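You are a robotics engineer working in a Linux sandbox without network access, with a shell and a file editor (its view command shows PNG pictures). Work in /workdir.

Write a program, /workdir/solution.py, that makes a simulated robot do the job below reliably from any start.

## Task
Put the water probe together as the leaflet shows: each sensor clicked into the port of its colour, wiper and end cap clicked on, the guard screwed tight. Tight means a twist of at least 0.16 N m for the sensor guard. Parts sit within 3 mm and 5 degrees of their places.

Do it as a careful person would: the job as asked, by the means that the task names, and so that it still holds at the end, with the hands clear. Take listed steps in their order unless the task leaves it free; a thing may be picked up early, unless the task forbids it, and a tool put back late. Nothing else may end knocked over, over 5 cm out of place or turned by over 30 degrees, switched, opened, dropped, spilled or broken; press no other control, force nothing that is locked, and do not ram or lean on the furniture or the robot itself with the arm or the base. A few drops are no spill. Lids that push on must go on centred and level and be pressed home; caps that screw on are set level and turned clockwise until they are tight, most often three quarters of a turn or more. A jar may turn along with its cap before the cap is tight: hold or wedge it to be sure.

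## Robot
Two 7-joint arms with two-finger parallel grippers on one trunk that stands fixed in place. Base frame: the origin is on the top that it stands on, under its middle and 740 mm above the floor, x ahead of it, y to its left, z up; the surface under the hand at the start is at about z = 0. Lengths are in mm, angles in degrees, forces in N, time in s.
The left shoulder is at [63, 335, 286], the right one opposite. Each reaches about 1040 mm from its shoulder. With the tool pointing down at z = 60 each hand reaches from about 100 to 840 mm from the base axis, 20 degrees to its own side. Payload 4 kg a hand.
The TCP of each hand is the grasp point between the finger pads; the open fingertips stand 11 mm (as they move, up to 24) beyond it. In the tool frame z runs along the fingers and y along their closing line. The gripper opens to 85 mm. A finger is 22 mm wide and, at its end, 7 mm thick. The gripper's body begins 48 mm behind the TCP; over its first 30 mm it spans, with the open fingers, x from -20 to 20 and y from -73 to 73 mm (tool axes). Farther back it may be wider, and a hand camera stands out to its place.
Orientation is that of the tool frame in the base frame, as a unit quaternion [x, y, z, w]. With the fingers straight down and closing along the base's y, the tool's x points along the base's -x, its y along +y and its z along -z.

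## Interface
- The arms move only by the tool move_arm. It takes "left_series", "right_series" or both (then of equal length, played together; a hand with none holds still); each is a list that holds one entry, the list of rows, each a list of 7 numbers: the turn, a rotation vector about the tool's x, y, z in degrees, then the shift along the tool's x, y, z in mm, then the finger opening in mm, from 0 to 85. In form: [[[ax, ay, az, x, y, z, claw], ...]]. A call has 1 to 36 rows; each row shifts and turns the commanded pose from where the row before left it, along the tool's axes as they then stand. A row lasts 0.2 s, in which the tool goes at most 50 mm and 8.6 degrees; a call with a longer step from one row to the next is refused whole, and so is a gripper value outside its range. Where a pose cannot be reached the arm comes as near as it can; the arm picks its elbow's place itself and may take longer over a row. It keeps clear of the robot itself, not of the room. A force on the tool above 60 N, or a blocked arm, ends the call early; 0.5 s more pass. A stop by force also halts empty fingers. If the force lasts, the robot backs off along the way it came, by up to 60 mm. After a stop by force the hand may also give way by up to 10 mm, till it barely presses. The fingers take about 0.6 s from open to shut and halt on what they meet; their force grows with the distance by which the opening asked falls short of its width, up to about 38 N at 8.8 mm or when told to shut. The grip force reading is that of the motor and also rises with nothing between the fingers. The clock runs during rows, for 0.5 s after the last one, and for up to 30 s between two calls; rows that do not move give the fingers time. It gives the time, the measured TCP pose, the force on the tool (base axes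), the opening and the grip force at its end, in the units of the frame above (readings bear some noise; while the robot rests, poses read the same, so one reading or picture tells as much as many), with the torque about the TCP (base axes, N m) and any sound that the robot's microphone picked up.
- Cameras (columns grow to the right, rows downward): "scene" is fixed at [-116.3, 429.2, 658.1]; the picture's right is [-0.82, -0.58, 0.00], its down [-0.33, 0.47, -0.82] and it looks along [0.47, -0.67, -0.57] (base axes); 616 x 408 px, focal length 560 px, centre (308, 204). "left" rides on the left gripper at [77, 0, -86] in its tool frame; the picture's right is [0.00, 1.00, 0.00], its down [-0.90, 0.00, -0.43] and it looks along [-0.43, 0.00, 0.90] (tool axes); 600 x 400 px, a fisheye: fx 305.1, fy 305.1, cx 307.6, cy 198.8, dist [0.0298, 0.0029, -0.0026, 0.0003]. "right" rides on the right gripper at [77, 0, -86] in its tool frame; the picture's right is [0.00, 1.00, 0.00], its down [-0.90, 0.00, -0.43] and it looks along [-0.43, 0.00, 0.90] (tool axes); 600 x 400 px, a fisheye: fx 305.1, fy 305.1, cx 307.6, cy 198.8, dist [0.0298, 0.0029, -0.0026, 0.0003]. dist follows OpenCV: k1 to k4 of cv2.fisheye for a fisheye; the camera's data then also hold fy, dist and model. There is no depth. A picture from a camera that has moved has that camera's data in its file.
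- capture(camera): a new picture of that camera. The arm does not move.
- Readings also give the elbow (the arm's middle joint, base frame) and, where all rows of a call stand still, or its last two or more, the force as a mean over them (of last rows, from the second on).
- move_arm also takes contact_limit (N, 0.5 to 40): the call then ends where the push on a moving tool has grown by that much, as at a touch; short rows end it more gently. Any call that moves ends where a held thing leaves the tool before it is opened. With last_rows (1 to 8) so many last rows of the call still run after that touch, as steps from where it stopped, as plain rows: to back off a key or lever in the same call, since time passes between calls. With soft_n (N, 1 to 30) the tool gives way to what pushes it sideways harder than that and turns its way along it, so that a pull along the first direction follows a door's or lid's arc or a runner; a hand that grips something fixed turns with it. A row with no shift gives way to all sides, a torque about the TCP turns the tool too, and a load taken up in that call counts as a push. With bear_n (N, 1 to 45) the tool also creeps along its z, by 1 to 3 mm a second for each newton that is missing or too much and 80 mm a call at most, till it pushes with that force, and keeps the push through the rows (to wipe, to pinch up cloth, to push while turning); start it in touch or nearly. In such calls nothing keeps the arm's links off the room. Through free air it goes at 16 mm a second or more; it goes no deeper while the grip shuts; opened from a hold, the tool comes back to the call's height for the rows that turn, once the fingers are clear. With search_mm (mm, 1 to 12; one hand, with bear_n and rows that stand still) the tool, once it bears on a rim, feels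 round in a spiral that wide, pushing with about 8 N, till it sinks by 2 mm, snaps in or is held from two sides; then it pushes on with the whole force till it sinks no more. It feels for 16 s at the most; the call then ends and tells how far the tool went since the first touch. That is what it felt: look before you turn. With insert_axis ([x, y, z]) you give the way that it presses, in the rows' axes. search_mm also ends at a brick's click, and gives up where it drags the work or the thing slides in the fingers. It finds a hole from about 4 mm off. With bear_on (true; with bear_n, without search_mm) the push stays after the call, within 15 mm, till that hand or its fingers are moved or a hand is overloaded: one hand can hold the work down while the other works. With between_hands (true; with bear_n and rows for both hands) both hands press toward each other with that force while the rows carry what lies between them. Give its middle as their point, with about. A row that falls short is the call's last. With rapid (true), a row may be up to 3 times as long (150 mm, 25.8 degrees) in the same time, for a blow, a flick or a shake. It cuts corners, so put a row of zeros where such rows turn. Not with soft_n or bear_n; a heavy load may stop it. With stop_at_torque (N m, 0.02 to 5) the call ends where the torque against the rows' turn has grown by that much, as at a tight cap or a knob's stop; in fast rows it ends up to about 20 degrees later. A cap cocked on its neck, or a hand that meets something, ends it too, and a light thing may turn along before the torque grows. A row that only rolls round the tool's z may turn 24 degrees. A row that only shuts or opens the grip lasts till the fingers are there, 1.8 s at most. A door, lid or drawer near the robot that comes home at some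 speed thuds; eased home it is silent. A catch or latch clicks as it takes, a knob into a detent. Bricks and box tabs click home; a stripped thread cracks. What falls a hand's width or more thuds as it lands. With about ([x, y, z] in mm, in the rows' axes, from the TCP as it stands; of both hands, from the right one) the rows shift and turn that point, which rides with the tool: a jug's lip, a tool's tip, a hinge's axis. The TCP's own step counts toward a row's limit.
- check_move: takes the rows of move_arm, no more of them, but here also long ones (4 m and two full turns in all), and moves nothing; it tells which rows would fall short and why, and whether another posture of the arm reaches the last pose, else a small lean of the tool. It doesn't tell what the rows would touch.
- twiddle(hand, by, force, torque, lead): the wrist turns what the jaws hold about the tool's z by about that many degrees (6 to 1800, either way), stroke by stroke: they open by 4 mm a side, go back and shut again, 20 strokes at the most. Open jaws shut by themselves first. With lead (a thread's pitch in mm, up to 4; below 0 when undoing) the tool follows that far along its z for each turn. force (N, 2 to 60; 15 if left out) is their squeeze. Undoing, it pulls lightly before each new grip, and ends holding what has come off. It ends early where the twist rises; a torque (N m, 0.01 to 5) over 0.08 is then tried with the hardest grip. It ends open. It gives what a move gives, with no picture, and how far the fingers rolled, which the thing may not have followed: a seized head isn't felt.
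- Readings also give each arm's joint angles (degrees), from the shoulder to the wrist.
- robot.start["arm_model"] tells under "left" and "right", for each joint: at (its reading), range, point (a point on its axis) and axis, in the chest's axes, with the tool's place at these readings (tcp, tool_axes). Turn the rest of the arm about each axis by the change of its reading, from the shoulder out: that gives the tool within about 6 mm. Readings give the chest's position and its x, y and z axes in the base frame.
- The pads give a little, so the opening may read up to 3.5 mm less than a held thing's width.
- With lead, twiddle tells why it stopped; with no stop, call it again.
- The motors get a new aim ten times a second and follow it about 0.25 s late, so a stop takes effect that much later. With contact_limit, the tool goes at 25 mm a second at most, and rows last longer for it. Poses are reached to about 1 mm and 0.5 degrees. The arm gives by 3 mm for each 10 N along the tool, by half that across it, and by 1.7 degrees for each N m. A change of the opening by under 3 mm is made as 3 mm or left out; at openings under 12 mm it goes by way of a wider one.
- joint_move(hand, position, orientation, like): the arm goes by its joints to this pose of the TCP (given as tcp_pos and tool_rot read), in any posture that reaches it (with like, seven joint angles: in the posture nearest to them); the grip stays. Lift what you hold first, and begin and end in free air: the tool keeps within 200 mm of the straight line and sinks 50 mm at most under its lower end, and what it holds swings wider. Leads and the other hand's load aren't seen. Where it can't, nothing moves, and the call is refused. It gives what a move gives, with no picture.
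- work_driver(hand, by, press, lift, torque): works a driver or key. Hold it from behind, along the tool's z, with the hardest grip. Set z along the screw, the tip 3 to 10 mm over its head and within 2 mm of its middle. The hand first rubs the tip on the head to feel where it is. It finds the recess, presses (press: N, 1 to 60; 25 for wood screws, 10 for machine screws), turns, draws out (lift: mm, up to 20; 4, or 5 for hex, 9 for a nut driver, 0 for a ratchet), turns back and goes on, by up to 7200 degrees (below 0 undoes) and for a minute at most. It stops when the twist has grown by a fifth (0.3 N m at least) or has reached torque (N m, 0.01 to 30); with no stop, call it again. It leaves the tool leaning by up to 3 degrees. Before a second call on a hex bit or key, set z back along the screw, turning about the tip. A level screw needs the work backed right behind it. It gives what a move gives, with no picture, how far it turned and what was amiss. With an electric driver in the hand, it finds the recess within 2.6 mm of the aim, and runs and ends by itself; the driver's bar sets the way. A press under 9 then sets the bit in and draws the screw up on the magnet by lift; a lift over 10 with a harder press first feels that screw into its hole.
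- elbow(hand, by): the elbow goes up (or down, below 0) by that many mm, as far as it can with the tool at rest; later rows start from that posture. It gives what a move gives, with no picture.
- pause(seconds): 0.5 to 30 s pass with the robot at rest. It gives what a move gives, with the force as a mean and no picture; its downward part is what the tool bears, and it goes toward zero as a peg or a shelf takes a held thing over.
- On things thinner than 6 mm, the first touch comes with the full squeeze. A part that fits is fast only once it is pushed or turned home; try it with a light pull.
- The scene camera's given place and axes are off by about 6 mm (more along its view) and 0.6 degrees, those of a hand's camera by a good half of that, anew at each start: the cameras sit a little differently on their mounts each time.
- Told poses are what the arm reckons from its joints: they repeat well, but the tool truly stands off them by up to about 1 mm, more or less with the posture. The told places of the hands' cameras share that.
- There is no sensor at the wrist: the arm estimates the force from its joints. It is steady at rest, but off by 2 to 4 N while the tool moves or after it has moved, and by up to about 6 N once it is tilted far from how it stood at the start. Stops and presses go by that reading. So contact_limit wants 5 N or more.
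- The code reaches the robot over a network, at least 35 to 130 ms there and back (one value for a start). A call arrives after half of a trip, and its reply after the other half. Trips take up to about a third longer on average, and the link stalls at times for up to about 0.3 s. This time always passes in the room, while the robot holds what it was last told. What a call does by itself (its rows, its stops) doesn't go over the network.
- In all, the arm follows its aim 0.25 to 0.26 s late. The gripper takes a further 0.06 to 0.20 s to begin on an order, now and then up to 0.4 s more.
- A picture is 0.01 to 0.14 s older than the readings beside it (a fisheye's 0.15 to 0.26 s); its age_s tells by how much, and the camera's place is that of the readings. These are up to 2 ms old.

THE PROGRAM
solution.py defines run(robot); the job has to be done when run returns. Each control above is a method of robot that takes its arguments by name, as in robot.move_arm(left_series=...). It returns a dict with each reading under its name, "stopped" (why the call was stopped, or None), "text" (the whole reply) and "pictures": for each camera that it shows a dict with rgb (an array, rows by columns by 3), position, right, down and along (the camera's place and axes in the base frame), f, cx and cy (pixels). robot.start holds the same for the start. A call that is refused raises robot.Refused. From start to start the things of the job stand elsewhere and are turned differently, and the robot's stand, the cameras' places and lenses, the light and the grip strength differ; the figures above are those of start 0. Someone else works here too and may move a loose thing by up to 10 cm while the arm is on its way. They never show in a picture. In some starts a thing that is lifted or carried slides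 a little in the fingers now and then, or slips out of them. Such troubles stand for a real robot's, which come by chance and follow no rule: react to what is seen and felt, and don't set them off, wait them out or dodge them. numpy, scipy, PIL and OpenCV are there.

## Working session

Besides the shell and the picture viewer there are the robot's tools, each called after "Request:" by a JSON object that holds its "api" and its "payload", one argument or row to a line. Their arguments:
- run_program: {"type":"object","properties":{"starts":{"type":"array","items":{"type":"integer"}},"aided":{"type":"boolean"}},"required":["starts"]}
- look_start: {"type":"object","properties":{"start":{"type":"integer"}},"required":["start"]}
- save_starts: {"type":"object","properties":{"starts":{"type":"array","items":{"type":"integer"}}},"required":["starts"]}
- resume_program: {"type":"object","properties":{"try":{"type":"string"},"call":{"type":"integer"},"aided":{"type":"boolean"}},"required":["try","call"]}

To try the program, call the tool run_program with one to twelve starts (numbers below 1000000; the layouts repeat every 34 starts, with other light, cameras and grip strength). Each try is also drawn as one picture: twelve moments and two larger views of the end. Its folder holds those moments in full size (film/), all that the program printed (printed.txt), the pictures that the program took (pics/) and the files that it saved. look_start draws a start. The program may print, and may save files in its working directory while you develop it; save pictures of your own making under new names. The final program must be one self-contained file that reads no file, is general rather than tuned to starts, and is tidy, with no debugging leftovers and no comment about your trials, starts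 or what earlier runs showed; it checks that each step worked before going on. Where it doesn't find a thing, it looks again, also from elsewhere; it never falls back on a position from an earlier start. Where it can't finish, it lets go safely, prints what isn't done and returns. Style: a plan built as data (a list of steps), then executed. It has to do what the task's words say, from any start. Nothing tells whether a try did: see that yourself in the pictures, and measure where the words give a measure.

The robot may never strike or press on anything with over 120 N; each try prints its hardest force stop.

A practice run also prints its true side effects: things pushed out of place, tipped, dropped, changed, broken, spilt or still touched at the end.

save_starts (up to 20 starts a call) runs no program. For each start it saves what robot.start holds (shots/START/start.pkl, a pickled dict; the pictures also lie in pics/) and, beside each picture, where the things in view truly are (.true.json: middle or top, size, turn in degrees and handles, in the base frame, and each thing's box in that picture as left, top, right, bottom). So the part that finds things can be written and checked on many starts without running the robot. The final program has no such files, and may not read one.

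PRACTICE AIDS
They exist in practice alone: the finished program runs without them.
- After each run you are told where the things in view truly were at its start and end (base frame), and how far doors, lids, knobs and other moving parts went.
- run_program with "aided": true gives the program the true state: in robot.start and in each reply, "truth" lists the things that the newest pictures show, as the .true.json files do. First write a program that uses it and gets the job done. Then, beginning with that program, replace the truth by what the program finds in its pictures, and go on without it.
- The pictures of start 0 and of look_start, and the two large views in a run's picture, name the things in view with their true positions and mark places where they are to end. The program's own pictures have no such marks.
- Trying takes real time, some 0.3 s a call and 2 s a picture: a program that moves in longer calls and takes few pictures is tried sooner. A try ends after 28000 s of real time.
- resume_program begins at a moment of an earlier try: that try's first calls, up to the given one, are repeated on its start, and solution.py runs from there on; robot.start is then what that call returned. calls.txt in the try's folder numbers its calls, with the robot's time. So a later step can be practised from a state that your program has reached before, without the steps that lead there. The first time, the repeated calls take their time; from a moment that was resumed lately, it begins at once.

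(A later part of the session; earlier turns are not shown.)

```bash
cd /workdir && cat src/80_steps.py
```

```text
# ---------------------------------------------------------------- handling a part

FIRM = (0.5, 0.5, 0.5, 0.6, 0.8, 0)     # the spread of a held part that has not slid
SLID = (1.5, 0.6, 5, 1, 6, 0)
RUN_UP = 6.0                            # how far behind a part a push begins
HOPS = [(0, 0), (2, 0), (-2, 0), (0, 2), (0, -2), (4, 0), (-4, 0), (2, 2), (-2, -2), (2, -2), (-2, 2)]


def grasp(arm, part, place):
    """Shut the fingers on a part, which they centre between them."""
    held = inverse(arm.tool) @ place
    rot = swing(held[:3, 2], held[:3, 2] * (1, 0, 1)) @ held[:3, :3]
    arm.set_opening(0)
    arm.part, arm.held = part, frame(rot, carry(held, part.hold * EZ) * (1, 0, 1) - part.hold * rot[:, 2])
    arm.check_hold()


def reach(arm, goal, part):
    """Bring the fingers to a tool frame near a part."""
    if arm.feel(goal, 5):
        arm.feel(goal, 5)
    if np.linalg.norm((goal - arm.tool)[:3, 3]) > 3.5:
        raise Setback(f"something is in the way to the {part.name}")


def pick_up(bench, grip):
    """Lift a part with a chosen grip."""
    arm, part = grip.arm, grip.part
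    place = bench.places[part]
    tool = inverse(place) @ grip.way[-1]
    note("grip", arm.side, part.hold, grip.opening, "lean", angle_between(-tool[:3, 2], EZ), tool[2, 0], carry(inverse(tool), part.hold * EZ))  # DEV
    bench.check_probe(arm)
    bench.tried.append(grip.way[-1])
    arm.set_opening(grip.opening)
    bench.go(arm, arm.best_posture([grip.way[0], grip.way[-1]], bench.room(part))[1], bench.room())
    for distance, shift in ((22, 2.0), (0, 1.0)):
        place, support = bench.refit_resting(part, place, [arm.capture()], shift)
        if support < SHOWN - 0.04:
            raise Setback(f"the {part.name} is no longer where it was")
        reach(arm, place @ tool @ frame(pos=-distance * EZ), part)
    grasp(arm, part, place)
    bench.origin, bench.state["clicked"] = bench.places.pop(part), False
    if in_rack(part, place):
        bench.holes.append(place)
    arm.rise(45)
    arm.check_hold()


def measure(arm, view, blocks, spread, pitch=0.0):
    """The held part's frame in the tool's as a view shows it, and the support."""
    place = arm.tool @ arm.held
    along, across = place[:3, 2], unit(np.cross(arm.tool[:3, 1], place[:3, 2]))
    pivot = frame(np.array([across, np.cross(along, across), along]).T, carry(place, arm.part.hold * EZ))
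    local = inverse(pivot) @ place
    pivot, support = fit(arm.part.solids(local, bars=False), pivot @ frame(turn(EY, pitch)), spread, [view], blocks)
    note_fit("held", arm.part, place, pivot @ local, support, arm.part.solids(place, bars=False), [view])  # DEV
    return inverse(arm.tool) @ pivot @ local, support


def has_slid(bench, arm):
    """Look at the held part, and take up any slide in the fingers. Tells whether there was one."""
    view, blocks = arm.capture(), bench.assembly()
    arm.check_hold()
    _, firm = measure(arm, view, blocks, FIRM)
    held, support = measure(arm, view, blocks, SLID)
    if support < SHOWN:
        turned = [measure(arm, view, blocks, SLID, pitch) for pitch in (-30, -15, 15, 30)]
        held, support = max([(held, support), *turned], key=lambda result: result[1])
    slid = support > max(firm + 0.03, SHOWN) and np.linalg.norm((held - arm.held)[:3, 3]) > 2.5
    if slid:
        note("SLID", (held - arm.held)[:3, 3], angle_between(held[:3, 2], arm.held[:3, 2]))  # DEV
        arm.held = held
    return slid


def hover(bench, arm, goal):
    """Carry the held part to above goal."""
    for _ in range(4):
        room = bench.room()
        _, posture, _ = cheapest(arm, room, *place_ways(arm.part, goal, inverse(arm.held), room, -1.0))
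        bench.go(arm, posture, room)
        if not has_slid(bench, arm):
            return
    raise Setback(f"the {arm.part.name} keeps sliding in the fingers")


def aim(bench, arm, goal):
    """Where to send the held part's foot so that it comes to goal, by a picture of it from just above."""
    view, part = arm.capture(), arm.part
    held, support = measure(arm, view, bench.assembly(), FIRM)
    if support > SHOWN - 0.07:
        goal = shifted(goal, arm.tool[:3, :3] @ (arm.held - held)[:3, 3] * (1, 1, 0))
    before = bench.home(part)
    if part != GUARD and np.linalg.norm((goal - before)[:3, 3]) < 10:
        bench.refit_probe(view, 1.0, part.solids(arm.tool @ arm.held))
    return shifted(goal, (bench.home(part) - before)[:3, 3])


def sink(arm, goal):
    """Lower the held part towards goal until it stands on something."""
    for _ in range(3):
        before = arm.above(goal)
        if not arm.feel(arm.aligned(goal), 2.5) or before - arm.above(goal) < 1.5 or arm.above(goal) < 4:
            break


def feel_round(arm):
    """Press down and feel round for the opening."""
    arm.play(arm.still(4), bear_n=8, search_mm=4, insert_axis=(arm.tool[:3, :3].T @ -EZ).tolist())


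def set_down(bench, arm, goal, depth):
    """Lower the held part into a place of some depth; where it stands up on the rim, try a little to the side."""
    part, probe = arm.part, bench.probe
    hover(bench, arm, goal)
    for hop in HOPS:
        arm.feel(arm.aligned(shifted(goal, (depth + 12) * EZ)), 5)
        across = unit(arm.tool[:3, 1] * (1, 1, 0))
        bench.probe = probe
        spot = shifted(aim(bench, arm, goal), hop[0] * np.cross(across, EZ) + hop[1] * across)
        arm.settle(arm.aligned(shifted(spot, (depth + 4) * EZ)))
        sink(arm, shifted(spot, -2 * EZ))
        note("lowered", hop, arm.above(goal), "foot off", (arm.tool @ arm.held - spot)[:2, 3], true_of(arm, part))  # DEV
        if part == CAP and depth and arm.above(goal) > 3.5:
            feel_round(arm)
            note("searched", arm.above(goal), true_of(arm, part))  # DEV
        arm.check_hold()
        if arm.above(goal) < max(depth / 2, 4):
            return
        arm.rise(hover_height(part) - arm.above(goal))
        if has_slid(bench, arm):
            hover(bench, arm, goal)
    raise Setback(f"the {part.name} does not go in")


def let_go(bench, arm, place):
    """Open the fingers, leave the held part standing at place, and draw the hand back."""
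    part, arm.part = arm.part, None
    bench.places[part] = place
    arm.set_opening(part.width + {WIPER: 9, GUARD: 24, CAP: 24}.get(part, 5))
    arm.withdraw(bench.room())


def free_places(bench, part):
    """Frames at which a part could be set down: the rack's empty holes, and the spots with the most room."""
    for hole in bench.holes if part in SENSORS else ():
        if bench.loose().gap(carry(hole, 30 * EZ)[None, None], 0)[0] > 20:
            yield hole
    spots = carry(bench.board, [(x, y, 40) for x in (-40, 0) for y in (-360, -310, -170, -130, 130, 170, 310, 360)])
    room = np.minimum(bench.things(part).gap(spots[:, None], 0), 110)
    for spot in spots[np.argsort(np.linalg.norm(spots - bench.places[part][:3, 3], axis=1) / 12 - room)[:3]]:
        axes = [EZ] if part == CAP else turn(EZ, np.array([90.0, 270, 135, 225, 45, 315])) @ EX
        for axis in axes:
            yield part.resting(axis_frame(spot - part.length / 2 * axis, axis), bench.ground())


def plan_move(bench, part):
    """A grip and a goal for setting a part down where it is easy to take, or None."""
    place = bench.places[part]
    if not choose_grip(bench, part, place, place):
        return None
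    for goal in free_places(bench, part):
        later = choose_grip(bench, part, goal, bench.stand(part))
        grip = later and later.cost < 150 and choose_grip(bench, part, place, goal)
        if grip:
            return grip, goal
    return None


def push_strokes(part, place, shift):
    """The strokes of a fingertip's front edge that move a loose part by shift: where each starts, its way and cost,
    and whether it rolls the part from above."""
    balls, ahead = part.balls(place), unit(shift)
    middle, aside = carry(place, part.length / 2 * EZ), np.cross(EZ, ahead)
    balls = balls[np.abs((balls[:, :3] - middle) @ aside) < PAD_WIDTH / 2 + balls[:, 3]]
    rear = middle * (1, 1, 0) + ahead * (((balls[:, :3] - middle) @ ahead - balls[:, 3]).min() - RUN_UP)
    across = abs(ahead @ place[:3, 2]) < 0.5
    highest = (balls[:, 2] + balls[:, 3]).max() if across else middle[2]
    strokes = [(rear + offset * aside + (floor + 1.5) * EZ, shift + RUN_UP * ahead, 3 * abs(offset) + floor, False)
               for offset in (0, -6, 6) for floor in (0, BOARD_TOP, RACK_TOP) if floor + 3 < highest]
    if part in SENSORS and across and np.linalg.norm(shift) < 15:
        top = middle + (part.width / 2 - 1.2) * EZ
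        strokes += [(top + lead * ahead, 2 * shift, 2 * lead, True) for lead in (4, 9, 14, 18)]
    return strokes


def push_ways(bench, part, shift):
    """Ways on which shut fingertips come down at a loose part and move it by shift, and their costs."""
    corners = np.array([(x * PAD_WIDTH / 2, y * 7, fingertip(0)) for x in (-1, 1) for y in (-1, 1)])
    strokes, ahead = push_strokes(part, bench.places[part], shift), unit(shift)
    heading = np.degrees(np.arctan2(ahead[1], ahead[0]))
    axes = np.vstack([-EZ] + [cone(tilt, heading + np.arange(0, 360, 30)) for tilt in (18, 32, 45)])
    ways, costs = [], []
    for axis, yaw in product(axes[axes @ ahead > -0.33], range(0, 360, 45)):
        rot = swing(-EZ, axis) @ turn(EZ, heading + yaw) @ DOWN
        tips = corners @ rot.T
        lowest = np.average(tips, axis=0, weights=np.exp(-tips[:, 2] / 3))
        edge = lowest + ahead * ((tips - lowest) @ ahead).max() + EZ * (tips[:, 2].min() - lowest[2])
        for start, way, cost, rolls in strokes:
            if not rolls or abs(axis @ ahead) < 0.05 and yaw % 180 == 0:
                ways.append([frame(rot, start - edge + move) for move in (-40 * axis, -10 * axis, 0, way / 2, way)])
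                costs.append(cost + 40 * np.hypot(*axis[:2]) + yaw % 90 / 3)
    ways, hand = np.array(ways), hand_balls(0)
    costs += tightness(part.solids(bench.places[part]), ways[:, :2], hand, 1.5)
    return ways, costs + tightness(bench.room(part), ways, hand, 0.8)


def push_options(bench, part):
    """Shifts along or across a part's axis, each with its goal, the most promising first. The way has to be free.
    A fall over an edge sets a part rolling, and the guard must not be rolled over one at all."""
    place, things = bench.places[part], bench.things(part)
    balls, ends = part.balls(place), [0 * EZ, part.length * EZ]
    if (balls[:, 2] - balls[:, 3]).max() < BOARD_TOP - 1:
        things.boxes.append(bench.ground().boxes[1])
    axis, spacing = (EX, 45.0) if upright(place) else (unit(place[:3, 2] * (1, 1, 0)), 90.0)
    options = []
    for ahead, distance in product(turn(EZ, np.arange(0, 360, spacing)) @ axis, (12, 25, 50, 85, 125)):
        gaps = things.gap(balls[:, :3] + np.linspace(0, distance, 11)[:, None, None] * ahead, balls[:, 3])
        goal, beyond = (part.resting(shifted(place, way * ahead), bench.ground()) for way in (distance, distance + 20))
        middle, fall = carry(goal, part.length / 2 * EZ), carry(place - beyond, ends)[:, 2].max()
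        runs_off = part == GUARD and fall > 2 and abs(ahead @ place[:3, 2]) < 0.5
        if gaps.min() > min(gaps[0], 0) - 2 and middle[0] > 30 and not runs_off:
            room = 2 * min(gaps[-1], 30) + min(things.gap((middle + 90 * EZ)[None, None], 0)[0], 100)
            again = sum(np.linalg.norm(middle - other) < 15 for other in bench.pushed)
            options.append((distance / 5 + 8 * abs(fall) + 60 * again - room, distance * ahead, goal))
    return [option[1:] for option in sorted(options, key=lambda option: option[0])]


def plan_push(bench, part):
    """The arm, its posture, the tool's way and the goal of a push: one that brings a grip, or else most room."""
    plans = []
    for shift, goal in push_options(bench, part):
        with suppress(Setback):
            ways, costs = push_ways(bench, part, shift)
            arm, posture, index = cheapest_arm(bench.arms, bench.room(part), ways, costs)
            plans.append((arm, posture, ways[index], goal))
            if choose_grip(bench, part, goal, bench.stand(part)):
                return plans[-1]
    if not plans:
        raise Setback(f"the {part.name} is shut in")
    return plans[0]


def push(bench, part):
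    arm, posture, way, goal = plan_push(bench, part)
    bench.pushed.append(carry(goal, part.length / 2 * EZ))
    arm.set_opening(0)
    bench.go(arm, posture, bench.room())
    reach(arm, way[2], part)
    note("push", arm.side, arm.tool[:3, 3] - way[2][:3, 3], arm.tool[:3, 2], way[-1][:3, 3] - way[2][:3, 3], true_of(arm, part))  # DEV
    arm.slide(way[-1], 4, contact_limit=12)
    bench.places[part] = goal
    arm.slide(shifted(arm.tool, (way[0] - way[2])[:3, 3] + 3 * unit((way[2] - way[-1])[:3, 3])), 10)
    note("pushed", carry(goal, part.length / 2 * EZ), true_of(arm, part))  # DEV


def make_way(bench, part):
    """Move a part that cannot be put on from where it is, or else a part close by, to where there is room."""
    balls, racked = part.balls(bench.places[part]), in_rack(part, bench.places[part])
    gaps = {other: other.solids(bench.places[other]).gap(balls[None, :, :3], balls[:, 3])[0] for other in PARTS
            if other == part or other in bench.places and not in_rack(other, bench.places[other])}
    for other in sorted((other for other in gaps if gaps[other] < (70 if racked else 20)), key=gaps.get):
        if other != part:
            bench.locate(other)
        move = plan_move(bench, other)
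        if move:
            grip, goal = move
            note("moving aside", other.name, goal[:3, 3], goal[:3, 2])  # DEV
            pick_up(bench, grip)
            set_down(bench, grip.arm, goal, PLUG * in_rack(other, goal))
            let_go(bench, grip.arm, goal)
            return
    if racked:
        raise Setback(f"there is no way to grip the {part.name}")
    push(bench, part)


def put_on(bench, part):
    """Bring a part to its place on the probe and let it stand there."""
    for _ in range(5):
        bench.locate(part)
        if bench.on_probe(part):
            return
        grip = choose_grip(bench, part, bench.places[part], bench.stand(part))
        if grip:
            pick_up(bench, grip)
            set_down(bench, grip.arm, bench.stand(part), {GUARD: 72, CAP: 7}.get(part, PLUG))
            let_go(bench, grip.arm, bench.stand(part))
            return
        make_way(bench, part)
    raise Setback(f"there is no way to grip the {part.name}")


def come_above(bench, part, point, opening, yaws, height):
    """Bring a hand, pointing down, to some height above a point of a part on the probe. Returns its arm."""
    ways = [[frame(turn(EZ, yaw) @ DOWN, point + rise * EZ) for rise in (height, 0)] for yaw in yaws]
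    room = bench.room(part)
    arm, posture, _ = cheapest_arm(bench.arms, room, ways, tightness(room, ways, hand_balls(opening), 1.0))
    arm.set_opening(opening)
    bench.go(arm, posture, bench.room())
    return arm


# ---------------------------------------------------------------- the steps

TIGHT = 0.3             # N m
STROKE = 130.0          # degrees


def find_bench(bench):
    """Find the board in the pictures from where the cameras stand, or else from higher up."""
    patch, views = Patch((0, -760), (700, 760), BOARD_TOP / 2, 5.0), []
    for least in (0.72, 0.62):
        views += [bench.scene()] + [arm.capture() for arm in bench.arms]
        board, score = find_board(views, Solids(), patch, np.arange(-45, 46, 3.0))
        note("board", board[:3, 3], score)  # DEV
        if score > least:
            bench.site = bench.board = board
            bench.probe = board @ frame(pos=(-15, 0, PROBE_TOP))
            return
        for arm in bench.arms:
            arm.slide(frame(arm.tool[:3, :3], (300, arm.tool[1, 3], 430)))
    raise Setback("the board is not to be seen")


def read_ports(bench, arm):
    """Look at the ports from several sides: this gives their places and colours, and the camera's mount."""
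    arm.mount, arm.calibrated = np.eye(4), False
    views, sightings = [], []
    for tilt, distance in ((10, 260), (35, 180), (35, 200), (10, 170), (35, 180), (25, 230), (25, 200)):
        views.append(bench.look([arm], bench.probe[:3, 3], cone(tilt, range(0, 360, 45)), distance, views))
        ports = find_ports(views[-1], bench.probe, 12 if sightings else 45)
        if ports:
            sightings.append((views[-1], ports[0]))
            mount, bench.probe, misfit = calibrate(sightings, bench.probe)
            note("calibration", len(sightings), mount[:3, 3], bench.probe[:3, 3], misfit, ports[1])  # DEV
            if len(sightings) >= 5 and misfit < 1.2:
                arm.mount, arm.calibrated = mount, True
                order = min(permutations(sensor.port for sensor in SENSORS),
                            key=lambda order: np.abs(wrap(ports[1] - [HUES[colour][0] for colour in order])).sum())
                bench.ports.update(zip(order, port_points(np.eye(4))))
                return views
    raise Setback("the probe's ports are not to be seen")


def survey(bench):
    """Find the probe and all the parts."""
    find_bench(bench)
    clear_hands(bench)
    views = []
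    for arm in bench.arms:
        views += read_ports(bench, arm)
        views += bench.sweep([spot for spot in NEAR_SPOTS if spot[1] * arm.kin.shoulder[1] > 0], [arm])
    bench.move_board(views, 2.0, np.arange(-4, 4.1, 0.5))
    bench.site = bench.board
    foot, score = find_leaflet(views, bench.site)
    note("leaflet", foot[:3, 3], np.degrees(foot[1, 0]), score)  # DEV
    if score > 0.7:
        bench.leaflet = foot, LEAFLET_HALF + 50
    bench.spot_all(views)


def click_home(bench, part):
    """Put a part on, and press it down with shut fingertips, ever harder, until it clicks."""
    put_on(bench, part)
    top = carry(bench.home(part), (part.length + fingertip(0)) * EZ)
    arm = come_above(bench, part, top, 0, range(0, 360, 15), 30)
    for height, step in ((8, 5), (-7, 2)):
        arm.feel(frame(arm.tool[:3, :3], top + height * EZ), step)
    note("touched", arm.tool[2, 3] - top[2])  # DEV
    for force in (16, 24, 31, 38, 45):
        if arm.tool[2, 3] > top[2] - 4 and not bench.state["clicked"]:
            arm.play(arm.still(8), bear_n=force)
    height = arm.tool[2, 3] - top[2]
    note("pressed", bench.state["clicked"], force, height, true_of(arm, part))  # DEV
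    arm.rise(50)
    if abs(height) > 4:
        raise Setback(f"the {part.name} is not in its place")
    if not bench.state["clicked"]:
        raise Setback(f"the {part.name} did not click")
    bench.fasten(part)


def shuts_out(bench, first, second):
    """Whether it would be hard to put in the second sensor once the first is in."""
    later = copy(bench)
    later.places, later.fitted = dict(bench.places), list(bench.fitted)
    later.fasten(first)
    grip = choose_grip(later, second, later.places[second], later.stand(second))
    return not grip or grip.cost > AWKWARD


def click_both(bench, *pair):
    """Click in the two sensors of one step of the leaflet, in an order that leaves room for both."""
    if all(part in bench.places and not bench.on_probe(part) for part in pair) and shuts_out(bench, *pair):
        pair = pair[::-1]
    for part in sorted(pair, key=bench.on_probe, reverse=True):
        if part not in bench.fitted:
            click_home(bench, part)


def take_guard(bench):
    """Take the guard, where it stands round the sensors, by its upper ring from above. Returns the arm,
    and how far the highest point of its foot stood above its seat."""
    if not bench.find_on_probe(GUARD):
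        raise Setback("the guard is not on the probe")
    place = bench.places[GUARD]
    ring = carry(place, GUARD.hold * EZ)
    lean = (ring - bench.probe[:3, 3]) * (1, 1, 0)
    yaws = np.degrees(np.arctan2(lean[1], lean[0])) + np.arange(90, 450, 180 if np.linalg.norm(lean) > 3 else 30)
    arm = come_above(bench, GUARD, ring + 10 * EZ, 85, yaws, 45)
    closer, support = bench.refit(GUARD, place, [arm.capture()], (1, 1, 0.3, 0.5, 0.5, 0))
    place = closer if support > SHOWN else place
    foot, ring = place[:3, 3], carry(place, GUARD.hold * EZ)
    across = arm.tool[:3, 1]
    reach(arm, frame(arm.tool[:3, :3], ring + 10 * EZ - across * np.clip((ring - foot) @ across, -8, 8)), GUARD)
    grasp(arm, GUARD, place)
    return arm, foot[2] - bench.home(GUARD)[2, 3] + GUARD.width / 2 * np.hypot(*place[:2, 2])


def set_on_thread(bench, arm):
    """Lift the guard off the rim of the neck, and lower it again, level and centred."""
    seat = bench.home(GUARD)
    arm.rise(NECK + 3 - arm.above(seat), 3)
    spot = aim(bench, arm, seat)
    arm.settle(arm.aligned(shifted(spot, (NECK + 3) * EZ)))
    sink(arm, shifted(spot, (THREAD_START - 2) * EZ))
    note("neck", arm.above(seat), true_of(arm, GUARD))  # DEV
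    if arm.above(seat) > (THREAD_START + NECK) / 2:
        feel_round(arm)
        note("neck searched", arm.above(seat), true_of(arm, GUARD))  # DEV
    arm.roll(60, 8, bear_n=6, stop_at_torque=TIGHT)
    note("neck turned", arm.above(seat), true_of(arm, GUARD))  # DEV


def turn_tight(bench, arm):
    """Turn the guard, stroke by stroke about the middle of the wrist's range, until it stops twice running."""
    arm.roll(36, 8, bear_n=6, stop_at_torque=TIGHT)
    stops = 0
    for _ in range(16):
        arm.set_opening(GUARD.width + 16)
        if not stops:
            arm.roll(-STROKE / 2 - arm.kin.wrist(arm.posture), 20)
        if arm.link_gap(arm.posture[None], bench.ground() + bench.bounds(), Solids())[0] < 12:
            raise Setback(f"the {arm.side} arm has no room to turn the guard")
        reply = arm.call("twiddle", hand=arm.side, by=STROKE, force=30, torque=TIGHT, lead=PITCH)
        note("twiddled", reply["stopped"], reply["fingers rolled"], true_of(arm, GUARD), true_of(arm, None))  # DEV
        stops = stops + 1 if "torque" in (reply["stopped"] or "") else 0
        if stops > 1 and reply["fingers rolled"] < 20:
            return
    raise Setback("the guard does not get tight")


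def screw_on(bench, part):
    """Put the guard on, set it level on its thread, and turn it until it is tight."""
    put_on(bench, part)
    for _ in range(4):
        arm, height = take_guard(bench)
        note("guard stands at", height)  # DEV
        if height < NECK - 2.7:
            break
        set_on_thread(bench, arm)
        let_go(bench, arm, bench.stand(part))
    else:
        raise Setback("the guard does not go over the neck")
    turn_tight(bench, arm)
    let_go(bench, arm, bench.home(part))
    if not bench.find_on_probe(part) or bench.places[part][2, 3] > bench.home(part)[2, 3] + 3.5:
        raise Setback("the guard is not screwed home")
    bench.fasten(part)


def clear_hands(bench):
    for arm in bench.arms:
        bench.park(arm)


def put_back(bench, arm):
    """Set the held part down where it was picked up, or else lower it to what is below."""
    part, origin = arm.part, bench.origin
    for _ in range(2):
        with suppress(Setback):
            arm.check_hold()
            arm.rise(np.clip(hover_height(part) - arm.above(bench.home(part)), 0, 100))
            set_down(bench, arm, origin, PLUG * in_rack(part, origin))
            let_go(bench, arm, origin)
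            return
    arm.check_hold()
    balls = part.balls(arm.tool @ arm.held)
    lowest = shifted(arm.tool, -(balls[:, 2] - balls[:, 3]).min() * EZ)
    for _ in range(3):
        arm.feel(lowest, 5)


def back_off(bench):
    """Put back what is carried, and draw back the hands."""
    for arm in bench.arms:
        if arm.part and arm.part not in bench.places:
            with suppress(Setback):
                put_back(bench, arm)
        arm.part = None
        if arm.tool[2, 3] < 250:
            if arm.read("gripper_width") > 4:
                arm.set_opening(min(arm.read("gripper_width") + 8, 85))
            arm.withdraw(bench.room())
```

```bash
cd /workdir && cat src/75_bench.py src/90_run.py
```

```text
# ---------------------------------------------------------------- the bench

NEAR_SPOTS = [(-20, y) for y in (-310, -130, 130, 310)]
FAR_SPOTS = [(x, y) for y in (-480, -220, 0, 220, 480) for x in (-140, 40)]
SHOWN = 0.37        # the least support of an outline that is really there
CLEAR = 0.45        # the support beyond which no better place is looked for


def in_rack(part, place):
    return bool(part.plug) and upright(place) and abs(place[2, 3] + PLUG - RACK_TOP) < 1


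class Bench:
    """What is known of the things on the table, and the looking that keeps it up to date."""

    def __init__(self, robot):
        self.robot = robot
        self.state = dict(robot.start, clicked=False)
        self.arms = [Arm(robot, side, self.state) for side in ("left", "right")]
        self.arms[0].other, self.arms[1].other = self.arms[::-1]
        self.site = None        # the board's frame as first seen
        self.board = None
        self.leaflet = None     # the frame of its foot, and how far to either side it is kept clear of
        self.probe = None       # the frame of the probe's top
        self.ports = {"centre": np.zeros(3)}
        self.places = {}        # the frames of the loose parts
        self.fitted = []        # the parts that are fast on the probe
        self.origin = None      # the frame at which the held part was picked up
        self.holes = []         # the frames at which parts stood in the rack
        self.tried = []         # the tool frames of the grips that were tried
        self.pushed = []        # the points to which parts were to be pushed

    def home(self, part):
        return self.probe @ frame(pos=self.ports[part.port] + part.seat * EZ)

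    def stand(self, part):
        """Where a part is let go on the probe."""
        return shifted(self.home(part), THREAD_START * (part == GUARD) * EZ)

    def on_probe(self, part):
        """Whether a part stands loose at its place on the probe."""
        return part in self.places and np.linalg.norm((self.places[part] - self.stand(part))[:3, 3]) < 20

    def fasten(self, part):
        del self.places[part]
        self.fitted.append(part)

    def assembly(self, bars=True):
        """The probe with what is fast on it."""
        solids = Solids()
        for low, high, radius, colour in PROBE_PROFILE:
            solids.add_rod(*carry(self.probe, [low * EZ, high * EZ]), radius, colour)
        for name, port in self.ports.items():
            solids.add_rod(*carry(self.probe, [port, port + 0.2 * EZ]), 4.2, "black")
            if name != "centre":
                solids.add_rod(*carry(self.probe, [port, port + 0.1 * EZ]), 7.5, "any")
        return sum((part.solids(self.home(part), bars) for part in self.fitted), solids)

    def ground(self):
        """The table and the board."""
        solids = table()
        solids.add_box(self.board, (*-np.array(BOARD_HALF), 0), (*BOARD_HALF, BOARD_TOP))
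        return solids

    def fixtures(self):
        """The board's rack, holder and nest."""
        solids = Solids()
        solids.add_box(self.board, (-88, 46, 0), (-62, 209, RACK_TOP))
        solids.add_box(self.board, (-28, 187, 0), (-2, 213, RACK_TOP))
        solids.add_rod(self.probe[:3, 3] * (1, 1, 0), self.probe[:3, 3] * (1, 1, 0) + 21 * EZ, 36)
        return solids

    def bounds(self):
        """The limits of the work space: the leaflet and the wall behind it, and both sides."""
        solids, site = Solids(), frame(pos=self.site[:3, 3])
        foot, half = self.leaflet or (shifted(site, 116 * EX), 2 * LEAFLET_HALF)
        solids.add_box(foot @ frame(turn(EY, LEAFLET_LEAN)), (0, -half, 0), (200, half, 302))
        solids.add_box(site, (275, -2000, 0), (600, 2000, 2000))
        solids.add_box(site, (-300, -1100, 0), (600, -680, 2000))
        solids.add_box(site, (-300, 630, 0), (600, 1500, 130))
        return solids

    def loose(self, without=None):
        return sum((part.solids(place) for part, place in self.places.items() if part != without), Solids())

    def things(self, without=None):
        """All that stands on the ground, but for the moving part of the robot."""
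        return self.arms[0].base() + self.bounds() + self.fixtures() + self.assembly() + self.loose(without)

    def room(self, without=None):
        return self.ground() + self.things(without)

    def park(self, arm):
        """Bring an arm to its rest, raised and off to its own side."""
        side = np.sign(arm.kin.shoulder[1])
        spot = (200, side * np.clip(side * self.site[1, 3] + 540, 320, 600), 400)
        ways = [[frame(turn(EZ, yaw) @ DOWN, spot)] for yaw in range(0, 360, 30)]
        if np.linalg.norm(arm.tool[:3, 3] - spot) > 20:
            room = self.room()
            _, posture, _ = cheapest(arm, room, ways, tightness(room, ways, hand_balls(85), 20))
            arm.travel(posture, room)
            arm.rest = arm.posture

    def go(self, arm, posture, room):
        self.park(arm.other)
        arm.travel(posture, room)

    def look(self, arms, target, directions, distance, unlike=()):
        """A view of target along one of the directions, turned away from the views in unlike."""
        aim = turn(EZ, np.arange(0, 360, 30.0)) @ turn(EX, -8.0)
        cameras = np.array([axis_frame(target - distance * way, way) @ frame(rot) for way in directions for rot in aim])
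        ways, room = (cameras @ inverse(CAMERA))[:, None], self.room()
        costs = tightness(room, ways, hand_balls(85), 15) + 30
        for view in unlike:
            same_right, same_along = (cameras[:, :3, k] @ view.camera[:3, k] for k in (0, 2))
            costs += (10 * same_right + 30 * same_along ** 4) / len(unlike)
        arm, posture, _ = cheapest_arm(arms, room, ways, costs)
        if arm.opening < 85:
            arm.set_opening(85)
        self.go(arm, posture, room)
        return arm.capture()

    def look_twice(self, target, tilt, distance):
        """Two views of target from different sides, by the same camera."""
        directions = cone(tilt, range(0, 360, 60))
        first = self.look(self.arms, target, directions, distance)
        return [first, self.look([first.arm], target, directions, distance, [first])]

    def sweep(self, spots, arms):
        """Views from above of the spots, given from the board's middle, that can be reached."""
        views = []
        for spot in sorted(spots, key=lambda spot: abs(spot[1] + self.site[1, 3] - arms[0].tool[1, 3])):
            with suppress(Setback):
                views.append(self.look(arms, self.site[:3, 3] + (*spot, 0), [-EZ, *cone(15, (0, 90, 270))], 310))
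        return views

    def scene(self):
        return View(self.arms[0].call("capture", camera="scene")["pictures"]["scene"])

    def move_board(self, views, step, yaws):
        """Find the board again; the probe goes along with it. Tells whether it was seen."""
        patch = Patch(self.site[:2, 3] - (290, 420), self.site[:2, 3] + (260, 420), BOARD_TOP / 2, step)
        yaw = np.degrees(np.arctan2(self.board[1, 0], self.board[0, 0]))
        board, score = find_board(views, self.assembly(), patch, yaw + yaws)
        note("board", board[:3, 3], np.degrees(np.arctan2(board[1, 0], board[0, 0])), score)  # DEV
        if score > 0.5:
            self.board = board
        return score > 0.5

    def refit_probe(self, view, spread, held=Solids()):
        """Correct the probe's frame by a view. Tells whether the probe shows there."""
        shape = self.assembly(bars=False).moved(inverse(self.probe))
        blocks = self.fixtures() + self.loose() + held
        probe, support = fit(shape, self.probe, (spread, spread, 0, 0, 0, spread), [view], blocks)
        note_fit("probe", None, self.probe, probe, support, self.assembly(bars=False), [view])  # DEV
        if support > SHOWN:
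            self.probe = probe
        return support > SHOWN

    def check_probe(self, arm):
        """Look at the probe; if it has gone, find it again with the board."""
        def look():
            return self.look([arm], self.probe[:3, 3] + 10 * EZ, cone(28, range(0, 360, 60)), 230)

        if self.refit_probe(look(), 2.5):
            return
        before = self.board
        self.move_board([self.scene(), *self.sweep(NEAR_SPOTS, self.arms)], 3.0, np.arange(-30, 31, 1.0))
        probe = self.board @ inverse(before) @ self.probe
        if np.linalg.norm((probe - self.probe)[:3, 3]) > 4:
            self.probe = probe
        self.refit_probe(look(), 5)
        raise Setback("the probe was not where it had been")

    def refit(self, part, place, views, spread):
        """The frame and the support of a part near place, for a spread about its middle."""
        middle = frame(pos=part.length / 2 * EZ)
        blocks = self.ground() + self.fixtures() + self.assembly() + self.loose(part)
        pivot, support = fit(part.solids(inverse(middle), bars=False), place @ middle, spread, views, blocks)
        note_fit("rest", part, place, pivot @ inverse(middle), support, part.solids(place, bars=False), views)  # DEV
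        return pivot @ inverse(middle), support

    def rests(self, part, place):
        """The frames at which a part near place may rest on the table, the board or its rack; the nearest first."""
        solid, options = self.ground() + self.fixtures(), []
        for ground in (solid, self.ground(), table()):
            rest = part.resting(place, ground)
            balls = part.balls(rest)
            fresh = all(np.abs(rest - other).max() > 1 for other in options)
            if fresh and (not options or solid.gap(balls[None, :, :3], balls[:, 3])[0] > -4):
                options.append(rest)
        if in_rack(part, shifted(options[0], -PLUG * EZ)):
            options.append(shifted(options[0], -PLUG * EZ))
        return sorted(options, key=lambda rest: np.abs(carry(rest - place, [0 * EZ, part.length * EZ])[:, 2]).sum())

    def refit_resting(self, part, place, views, shift):
        """The same for a part at rest. Only several views can tell what it rests on."""
        stages = [(shift, shift, 0.2, 0.3, 0.3, 0)] if upright(place) else [(0.2, shift, shift, shift, 0.3, 0)]
        if len(views) > 1 and not upright(place):
            stages.insert(0, (2, shift, shift, shift, 3, 0))
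        for spread in stages:
            fits = []
            for rest in self.rests(part, place):
                if not fits or len(views) > 1 and fits[0][1] < CLEAR:
                    fits.append(self.refit(part, rest, views, spread))
            place, support = max(fits, key=lambda result: result[1])
        return place, support

    def spot(self, part, views):
        """The frame at which the views show a part, or None."""
        eyes = np.array([view.camera[:2, 3] for view in views])
        low = np.maximum(eyes.min(axis=0) - 280, (-60, self.site[1, 3] - 620))
        high = np.minimum(eyes.max(axis=0) + 280, self.site[:2, 3] + (260, 620))
        blocks = self.arms[0].base() + self.assembly() + self.bounds()

        def best_of(guesses):
            fits = [(None, 0.0)]
            for place in (place for score, place in guesses if score > 0.25):
                points = part.balls(place)[None, :, :3]
                worth = [view.shows(points, blocks).mean() ** 2 / np.linalg.norm(view.camera[:3, 3] - place[:3, 3])
                         for view in views]
                fits.append(self.refit_resting(part, place, [views[i] for i in np.argsort(worth)[-4:]], 5))
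            return max(fits, key=lambda result: result[1])

        fits = [best_of([standing_guess(part, views, blocks, low, high)])]
        if fits[0][1] < CLEAR and part != CAP:
            fits.append(best_of(lying_guesses(part, views, blocks, low, high)))
            if part == GUARD and fits[1][1] > 0:
                fits.append(best_of([(1, fits[1][0] @ frame(pos=along * EZ)) for along in (-20, 20)]))
        place, support = max(fits, key=lambda result: result[1])
        return place if support > SHOWN - 0.07 else None

    def spot_all(self, views):
        for part in PARTS[::-1]:
            place = None if part in self.fitted or self.on_probe(part) or not views else self.spot(part, views)
            if place is not None:
                self.places[part] = place

    def look_over(self):
        """See anew where the probe and the loose parts are."""
        views = self.sweep(NEAR_SPOTS, self.arms)
        if views and not self.on_probe(GUARD):
            with suppress(Setback):
                self.check_probe(views[-1].arm)
        self.spot_all(views)

    def find_on_probe(self, part):
        """Look for a part at or just above its place on the probe. Tells whether it is there."""
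        place, play = self.stand(part), 5 if part == GUARD else 1
        views = self.look_twice(carry(place, 0.6 * part.length * EZ), 30, 220)
        place, support = self.refit(part, place, views, (play, play, play, 4, 4, 0))
        self.places.pop(part, None)
        if support > SHOWN:
            self.places[part] = place
        return self.on_probe(part)

    def locate(self, part):
        """Find a loose part from close by, searching ever wider if it is not where it was."""
        lost = part not in self.places and self.origin is not None
        if (lost or self.on_probe(part)) and self.find_on_probe(part):
            return
        for spots in (None, None, NEAR_SPOTS, None, None, FAR_SPOTS, None, None):
            views = self.sweep(spots, self.arms) if spots else []
            if not spots and part in self.places:
                views = self.look_twice(carry(self.places[part], part.length / 2 * EZ), 24, 200)
                place, support = self.refit_resting(part, self.places.pop(part), views, 4)
                if support > SHOWN:
                    self.places[part] = ribs_down(place, views) if part == GUARD else place
                    return
            place = self.spot(part, views) if views else None
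            if place is not None:
                self.places[part] = place
        if not self.find_on_probe(part):
            raise Setback(f"the {part.name} is nowhere to be seen")


# ---------------------------------------------------------------- the plan

ATTEMPTS = 8
TROUBLES = (Setback, ArithmeticError, LookupError, ValueError)
PLAN = [
    ("find the probe and its parts", survey, ()),
    ("click in the red and the blue sensor", click_both, (RED, BLUE)),
    ("click in the green and the yellow sensor", click_both, (GREEN, YELLOW)),
    ("click in the wiper", click_home, (WIPER,)),
    ("screw the guard tight", screw_on, (GUARD,)),
    ("click on the end cap", click_home, (CAP,)),
    ("take the hands clear", clear_hands, ()),
]


def carry_out(bench, name, action, arguments):
    """Try one step until it has worked, looking the bench over again after a setback. Tells whether it did."""
    for attempt in range(ATTEMPTS):
        try:
            note("STEP", name)  # DEV
            if attempt and arguments:
                bench.look_over()
            action(bench, *arguments)
            print(f"Done: {name}.")
            return True
        except TROUBLES as setback:
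            print(f"Setback, trying to {name}: {setback}.")
            note("SETBACK", setback)  # DEV
            note("TRACE", "" if isinstance(setback, Setback) else __import__("traceback").format_exc())  # DEV
            with suppress(*TROUBLES):
                back_off(bench)
    return False


def run(robot):
    bench = Bench(robot)
    for index, step in enumerate(PLAN):
        if not carry_out(bench, *step):
            print("Not done: " + "; ".join(name for name, _, _ in PLAN[index:]) + ".")
            return
    print("The probe is put together.")
```

```bash
cd /workdir && cat src/15_parts.py src/40_arm.py
```

```text
# ---------------------------------------------------------------- the kit

PLUG = 12.0     # the length of a plug


@dataclass(frozen=True)
class Part:
    """A turned part. Heights run along its axis from the foot, the end that goes on first."""

    name: str
    profile: tuple      # (from height, to height, radius, colour) for each section
    seat: float         # the height of its foot over the probe's top when it is home
    holds: tuple = field(compare=False)     # the heights at which the fingers may take it, the best first
    port: str = "centre"

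    @property
    def length(self):
        return self.profile[-1][1]

    @property
    def hold(self):
        return self.holds[0]

    @property
    def width(self):
        return 2 * next(radius for _, high, radius, _ in self.profile if high > self.hold)

    @property
    def plug(self):
        """How deep it sinks into a socket."""
        return PLUG * (self.profile[0][3] == "gold")

    def solids(self, place, bars=True):
        solids = Solids()
        for low, high, radius, colour in self.profile:
            if bars or colour != "bars":
                solids.add_rod(*carry(place, [low * EZ, high * EZ]), radius, colour)
        return solids

    def balls(self, place):
        """Balls that fill the part."""
        balls = []
        for low, high, radius, _ in self.profile:
            size = min(radius, (high - low) / 2, 8)
            ring = turn(EZ, np.arange(0, 360, 30.0)) @ EX * (radius - size) if radius > size + 1 else np.zeros((1, 3))
            for z in np.linspace(low + size, high - size, int((high - low) / size / 1.5) + 1):
                balls += [(*point, size) for point in carry(place, ring + z * EZ)]
        return np.array(balls)

    def resting(self, place, ground):
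        """The frame near place at which the part rests on the ground."""
        def heights(points):
            eye = place[:3, 3] + 1e5 * EZ
            return eye[2] - ground.hit(eye, unit(points - eye))[0]

        middle = carry(place, self.length / 2 * EZ)
        if upright(place):
            return frame(pos=(*middle[:2], heights(middle[None])[0]))
        belly = np.vstack([radius * turn(EZ, np.arange(-32, 33, 8.0)) @ EX + (z - self.length / 2) * EZ
                           for low, high, radius, _ in self.profile for z in np.linspace(low, high, 12)])
        pitches = np.arange(-24, 24.1, 0.5)
        rots = axis_frame(middle, place[:3, 2])[:3, :3] @ turn(EY, pitches)
        points = belly @ rots.transpose(0, 2, 1) + middle
        lifts = (heights(points) - points[..., 2]).max(axis=1)
        best = np.argmin(lifts + 0.12 * np.abs(pitches))
        return frame(rots[best], middle + lifts[best] * EZ - self.length / 2 * rots[best][:, 2])


def sensor(colour, *head):
    profile = ((0, PLUG, 3.4, "gold"), (PLUG, 22, 5.9, "steel"), (22, 60, 5.9, colour), *head)
    return Part(f"{colour} sensor", profile, seat=-PLUG, holds=(50, 36, 22), port=colour)


RED = sensor("red", (60, 66, 5.3, "black"))
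BLUE = sensor("blue")
GREEN = sensor("green", (60, 68, 3.1, "steel"))
YELLOW = sensor("yellow", (60, 65.5, 5.3, "black"), (65.5, 67, 4.2, "steel"))
SENSORS = (RED, BLUE, GREEN, YELLOW)
WIPER = Part("wiper", ((0, PLUG, 3.4, "gold"), (PLUG, 20, 4.8, "steel"), (20, 70.5, 3.2, "steel"),
                       (70.5, 75, 10.6, "black"), (75, 84, 10.8, "white")), seat=-PLUG, holds=(77, 56, 36))
GUARD = Part("guard", ((0, 20, 29, "black"), (20, 74, 28, "bars"), (74, 96, 29, "black")), seat=-13, holds=(85, 10))
CAP = Part("end cap", ((0, 7, 25.5, "orange"), (7, 18, 29, "orange")), seat=76, holds=(13.5,))
PARTS = (*SENSORS, WIPER, GUARD, CAP)

BOARD_HALF = (100.0, 240.0)
BOARD_TOP = 8.0
RACK_TOP = 22.0
PROBE_TOP = 83.2
PROBE_PROFILE = ((-0.1, 0, 25.2, "white"), (-13, -0.1, 25.2, "black"), (-62, -13, 29, "black"))
PORT_RADIUS = 17.9
THREAD_START = 6.0      # how far the guard stands above its seat before it is turned
NECK = 13.0             # the same where it stands on the rim of the probe's neck
PITCH = 2.0
LEAFLET_HALF = 210.0
LEAFLET_LEAN = 15.0


# ---------------------------------------------------------------- moving an arm


SEARCHES = ((24, 20, 1), (24, 45, 1), (24, 75, 1), (24, 60, 2), (12, 20, 1), (12, 45, 1), (12, 75, 2), (12, 110, 3))


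class Setback(Exception):
    """A step did not work out and may be tried again."""


class Arm:
    """One arm: its readings, its moves and the planning of its postures and paths."""

    TWISTS = np.arange(-168.0, 169.0, 8.0)

    def __init__(self, robot, side, state):
        self.robot, self.side, self.state = robot, side, state
        self.kin = Kinematics(robot.start["arm_model"][side], np.array(robot.start["chest position"]))
        self.opening = float(np.clip(self.read("gripper_width"), 0, 85))
        self.other = None
        self.rest = self.posture
        self.part = None        # what the fingers hold
        self.held = None        # its frame in the tool's
        self.mount = np.eye(4)  # how the camera sits off its told place
        self.calibrated = False

    def read(self, name):
        return np.array(self.state[f"{self.side}_{name}"], float)

    @property
    def tool(self):
        return frame(Rotation.from_quat(self.read("tool_rot")).as_matrix(), self.read("tcp_pos"))

    @property
    def posture(self):
        return self.read("joint angles")

    def call(self, control, **arguments):
        try:
            reply = getattr(self.robot, control)(**arguments)
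        except self.robot.Refused as refusal:
            raise Setback(f"{control} was refused: {refusal}") from None
        self.state.update(reply)
        self.state["clicked"] |= "snap" in str(reply.get("heard"))
        trace(self, control, arguments, reply)  # DEV
        if "blocked" in str(reply.get("stopped")):
            raise Setback(f"the {self.side} arm was blocked")
        return reply

    def capture(self):
        view = View(self.call("capture", camera=self.side)["pictures"][self.side], self)
        trace_view(view)  # DEV
        return view

    def rows_to(self, goal, step):
        """Rows for a straight move to a tool frame, at step mm a row."""
        start = self.tool
        spin = Rotation.from_matrix(start[:3, :3].T @ goal[:3, :3]).as_rotvec(degrees=True)
        shift = goal[:3, 3] - start[:3, 3]
        count = int(np.clip(np.ceil(max(np.linalg.norm(shift) / step, np.linalg.norm(spin) / 5)), 1, 34))
        return [[*spin / count, *between(start, goal, i / count)[:3, :3].T @ shift / count, self.opening]
                for i in range(count)]

    def play(self, rows, **options):
        rows = [[float(value) for value in row] for row in rows]
        return self.call("move_arm", **{f"{self.side}_series": [rows]}, **options)

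    def still(self, count):
        return [[0, 0, 0, 0, 0, 0, self.opening]] * count

    def slide(self, goal, step=20.0, **options):
        return self.play(self.rows_to(goal, step), **options)

    def rise(self, height, step=12.0):
        return self.slide(shifted(self.tool, height * EZ), step)

    def feel(self, goal, step):
        """Go straight to a tool frame, unless something is touched first. Tells whether that happened."""
        return bool(self.slide(goal, step, contact_limit=6)["stopped"])

    def settle(self, goal):
        """Go to a tool frame through free air, and take out what error is left."""
        for _ in range(3):
            self.feel(goal, 4)
            if np.linalg.norm((goal - self.tool)[:2, 3]) < 0.5:
                break

    def roll(self, degrees, step, **options):
        """Turn the hand about its own axis, at step degrees a row."""
        count = int(abs(degrees) / step) + 1
        return self.play([[0, 0, degrees / count, 0, 0, 0, self.opening]] * count, **options)

    def set_opening(self, opening):
        self.opening = float(opening)
        return self.play(self.still(2))

    def check_hold(self):
        part = self.part
        if not part or abs(self.read("gripper_width") - part.width) > 4:
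            self.part = None
            raise Setback("the part is not in the fingers")

    def aligned(self, goal):
        """The tool frame, turned the least, that brings the held part's foot and axis to those of goal."""
        rot = swing((self.tool @ self.held)[:3, 2], goal[:3, 2]) @ self.tool[:3, :3]
        return frame(rot, goal[:3, 3] - rot @ self.held[:3, 3])

    def above(self, goal):
        """How far the held part's foot is above that of goal."""
        return (self.tool @ self.held)[2, 3] - goal[2, 3]

    def solids(self, posture):
        """This arm in a posture, as an obstacle for the other arm."""
        points, tool = (values[0] for values in self.kin.forward(posture[None])[:2])
        solids = Solids()
        solids.add_rod(points[1], points[3] + 50 * unit(points[3] - points[1]), 62)
        for a, b, radius in ((points[3], points[5], 56), (points[5], tool[:3, 3], 50)):
            solids.add_rod(a - 50 * unit(b - a), b + 50 * unit(b - a), radius)
        solids.add_box(tool, (-56, -78, -175), (105, 78, 25))
        return solids

    def base(self):
        """The trunk, and the columns on which the arms stand."""
        solids = trunk()
        for shoulder in (self.kin.shoulder, self.other.kin.shoulder):
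            foot = shoulder * (1, 1, 0)
            solids.add_rod(foot, foot + 200 * EZ, 48)
            solids.add_rod(foot + 200 * EZ, shoulder + 50 * EZ, 65)
        return solids

    def link_gap(self, q, room, other):
        """Clearance of the links from the room and the other arm, and of the hand from both arms."""
        points, tools, _ = self.kin.forward(q)
        centres, radii = self.kin.link_balls(points)
        hand = ROUGH_HAND[:, :3] @ tools[:, :3, :3].transpose(0, 2, 1) + tools[:, None, :3, 3]
        apart = np.linalg.norm(hand[:, :, None] - centres[:, None, :5], axis=-1) - ROUGH_HAND[:, 3:] - radii[:5]
        return np.min([room.gap(centres[:, 4:], radii[4:]), other.gap(centres, radii),
                       other.gap(hand, ROUGH_HAND[:, 3]), apart.min(axis=(1, 2))], axis=0)

    def best_posture(self, tools, room, near=None):
        """The cost and the posture at the first of these tool frames from which all are reached."""
        q = np.array([self.kin.inverse(tool, self.TWISTS) for tool in tools])
        margin = self.kin.margin(q).min(axis=0)
        sweep = np.nan_to_num(np.abs(q - q[0]), nan=999).max(axis=(0, 2))
        usable = (margin > 5) & (sweep < 70)
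        if not usable.any():
            return np.inf, None
        q, margin, sweep = q[:, usable], margin[usable], sweep[usable]
        gap = self.link_gap(q.reshape(-1, 7), room, self.other.solids(self.other.rest))
        gap = gap.reshape(len(tools), -1).min(axis=0)
        space = np.minimum(gap, self.base().gap_at(tools, ROUGH_HAND).min())
        elbow = self.kin.forward(q[-1])[0][:, 3, 2]
        travel = np.abs(q[0] - (self.posture if near is None else near))
        cost = (np.maximum(30 - margin, 0) + np.maximum(60 - space, 0) / 2 + np.maximum(560 - elbow, 0) / 12
                + np.maximum(22 - np.abs(q[:, :, 5]).min(axis=0), 0) / 2 + np.maximum(35 - q[:, :, 3].min(axis=0), 0)
                + sweep / 8 + travel.max(axis=1) / 14 + travel.sum(axis=1) / 60
                + np.abs(self.kin.wrist(q[-1]) + 25) / 8)
        cost[gap < 15] = np.inf
        best = np.argmin(cost)
        return cost[best], q[0, best]

    def clearance(self, q, room):
        """The least gap of the arm, the hand and its load, and the tool's place, for each posture."""
        tools = self.kin.forward(q)[1]
        balls = hand_balls(np.clip(self.read("gripper_width"), 0, 85))
        if self.part:
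            balls = np.vstack([balls, self.part.balls(self.held)])
        links = self.link_gap(q, room, self.other.solids(self.other.posture))
        return np.minimum(room.gap_at(tools, balls), links), tools[:, :3, 3]

    def path_cost(self, a, b, room, spare):
        """The cost of the straight way between two postures; infinite where it comes too near anything."""
        span = np.abs(b - a).max()
        q = a + np.linspace(0, 1, int(span / 2.5) + 2)[:, None] * (b - a)
        gap, tcp = self.clearance(q, room)
        if (gap < spare(q)).any():
            return np.inf
        way = np.linalg.norm(np.diff(tcp, axis=0), axis=1)
        return span / 2 + (way * self.height_cost(tcp[1:, 2])).sum()

    def height_cost(self, z):
        """The cost of a millimetre of way: a load is carried low."""
        return (1 + np.maximum(z - 180, 0) / (60 if self.part else 400)) / 5

    def waypoints(self, ends, spread, thinning, random):
        """Postures over the straight way between two others, behind its ends, and scattered about it."""
        first, last = tools = self.kin.forward(ends)[1]
        wishes = [(shifted(tool, -back * tool[:3, 2]), end) for tool, end in zip(tools, ends) for back in (25, 60)]
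        for share in (0, 0.2, 0.4, 0.6, 0.8, 1):
            middle = ends[0] + share * (ends[1] - ends[0])
            turned = self.kin.forward(middle[None])[1][0]
            for rise in (15, 40, 80, 140):
                straight = shifted(between(first, last, share), rise * EZ)
                wishes += [(straight, middle)] + [(frame(turned[:3, :3], straight[:3, 3]), middle)] * (0 < share < 1)
        found = []
        for tool, like in wishes:
            q = self.kin.inverse(tool, self.TWISTS)
            away = np.where(self.kin.margin(q) > 5, np.abs(q - like).sum(axis=1), np.inf)
            found += [q[np.argmin(away)]] if away.min() < np.inf else []
        count = 900 * thinning
        scattered = ends[0] + random.uniform(-0.1, 1.1, (count, 1)).clip(0, 1) * (ends[1] - ends[0])
        scattered += random.normal(0, spread, (count, 7)) * random.uniform(0.2, 1, (count, 1))
        scattered = scattered[self.kin.margin(scattered) > 6]
        tcp = self.kin.forward(scattered)[1][:, :3, 3]
        detour = np.linalg.norm(tcp[:, None] - tools[:, :3, 3], axis=-1).sum(axis=1)
        return np.vstack([*found, scattered[np.argsort(detour)[:350 * thinning ** 2:thinning]]])

    def plan_path(self, goal, room):
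        """Postures from the present one to goal with free straight ways between them.
        The search grows wider, and in the end makes do with a narrower gap."""
        ends = np.array([self.posture, goal])
        end_gaps = self.clearance(ends, room)[0]
        random = np.random.default_rng(0)
        for gap, spread, thinning in SEARCHES:
            def spare(q):
                return np.minimum((end_gaps - 2 + np.abs(q[:, None] - ends).max(axis=2) * gap / 40).min(axis=1), gap)

            direct = self.path_cost(*ends, room, spare)
            if direct < 150:
                return [goal]
            nodes = self.waypoints(ends, spread, thinning, random)
            nodes = np.vstack([ends, nodes[self.clearance(nodes, room)[0] > spare(nodes) + gap / 6]])
            cost, path = self.search(nodes, room, spare)
            if min(cost, direct) < np.inf:
                return path if cost < direct else [goal]
        raise Setback(f"the {self.side} arm finds no free way")

    def search(self, nodes, room, spare):
        """The cheapest way from the first node to the second; ways are checked only as they are needed."""
        tcp = self.kin.forward(nodes)[1][:, :3, 3]
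        span = np.abs(nodes[:, None] - nodes).max(axis=2)
        length, height = np.linalg.norm(tcp[:, None] - tcp, axis=2), (tcp[:, None, 2] + tcp[:, 2]) / 2
        costs = 1.25 * (span / 2 + length * self.height_cost(height)) + 8
        near = np.argsort(np.argsort(costs, axis=1), axis=1) < 14
        costs[~(near | near.T)] = np.inf
        checked = set()
        while len(checked) < 350:
            totals, before = dijkstra(csgraph_from_dense(costs, null_value=np.inf), indices=1, return_predecessors=True)
            if totals[0] == np.inf:
                break
            way = [0]
            while way[-1] != 1:
                way.append(before[way[-1]])
            fresh = [(i, j) for i, j in zip(way, way[1:]) if (i, j) not in checked]
            if not fresh:
                return self.straighten(list(nodes[way]), room, spare)
            for i, j in fresh:
                checked |= {(i, j), (j, i)}
                costs[i, j] = costs[j, i] = self.path_cost(nodes[i], nodes[j], room, spare) + 8
        return np.inf, None

    def straighten(self, path, room, spare):
        """The cost and the postures of the cheapest way that leaves out postures of a path."""
        best = [(0.0, [])]
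        for j in range(1, len(path)):
            best.append(min(((best[i][0] + self.path_cost(path[i], path[j], room, spare) + 8, best[i][1] + [path[j]])
                             for i in range(j)), key=lambda way: way[0]))
        return best[-1]

    def step_to(self, posture, halvings=3):
        """A joint move. One that is refused is made in halves, and the shortest as a straight move."""
        tool = self.kin.forward(posture[None])[1][0]
        try:
            reply = self.call("joint_move", hand=self.side, position=tool[:3, 3].tolist(), like=posture.tolist(),
                              orientation=Rotation.from_matrix(tool[:3, :3]).as_quat().tolist())
        except Setback:
            note("REFUSED", halvings, posture)  # DEV
            if halvings:
                self.step_to((self.posture + posture) / 2, halvings - 1)
                self.step_to(posture, halvings - 1)
                return
            if np.abs(posture - self.posture).max() > 12:
                raise
            reply = self.slide(tool, 10)
        if reply["stopped"]:
            raise Setback(f"the {self.side} arm was stopped: {reply['stopped']}")

    def travel(self, goal, room):
        """Go to a posture through free air, in short joint moves."""
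        if goal is None:
            raise Setback(f"the {self.side} arm does not reach there")
        start = self.posture
        for via in self.plan_path(goal, room):
            count = int(np.abs(via - start).max() / 60) + 1
            for i in range(1, count + 1):
                self.step_to(start + (via - start) * i / count)
            start = via

    def withdraw(self, room):
        """Draw the empty hand back the way that leaves it most room: upwards, or more along its fingers."""
        tool, balls = self.tool, hand_balls(np.clip(self.read("gripper_width"), 0, 85))
        shifts = [55 * unit(up * EZ - (1 - up) * tool[:3, 2]) for up in (1, 0.75, 0.5, 0.25, 0)]
        gaps = np.array([room.gap_at([shifted(tool, share * shift) for share in np.linspace(0, 1, 9)], balls)
                         for shift in shifts])
        scores = np.minimum(gaps, 30).sum(axis=1) + 50 * np.minimum(gaps.min(axis=1), 1) - np.arange(len(shifts))
        self.slide(shifted(tool, shifts[np.argmax(scores)]), 12)
```

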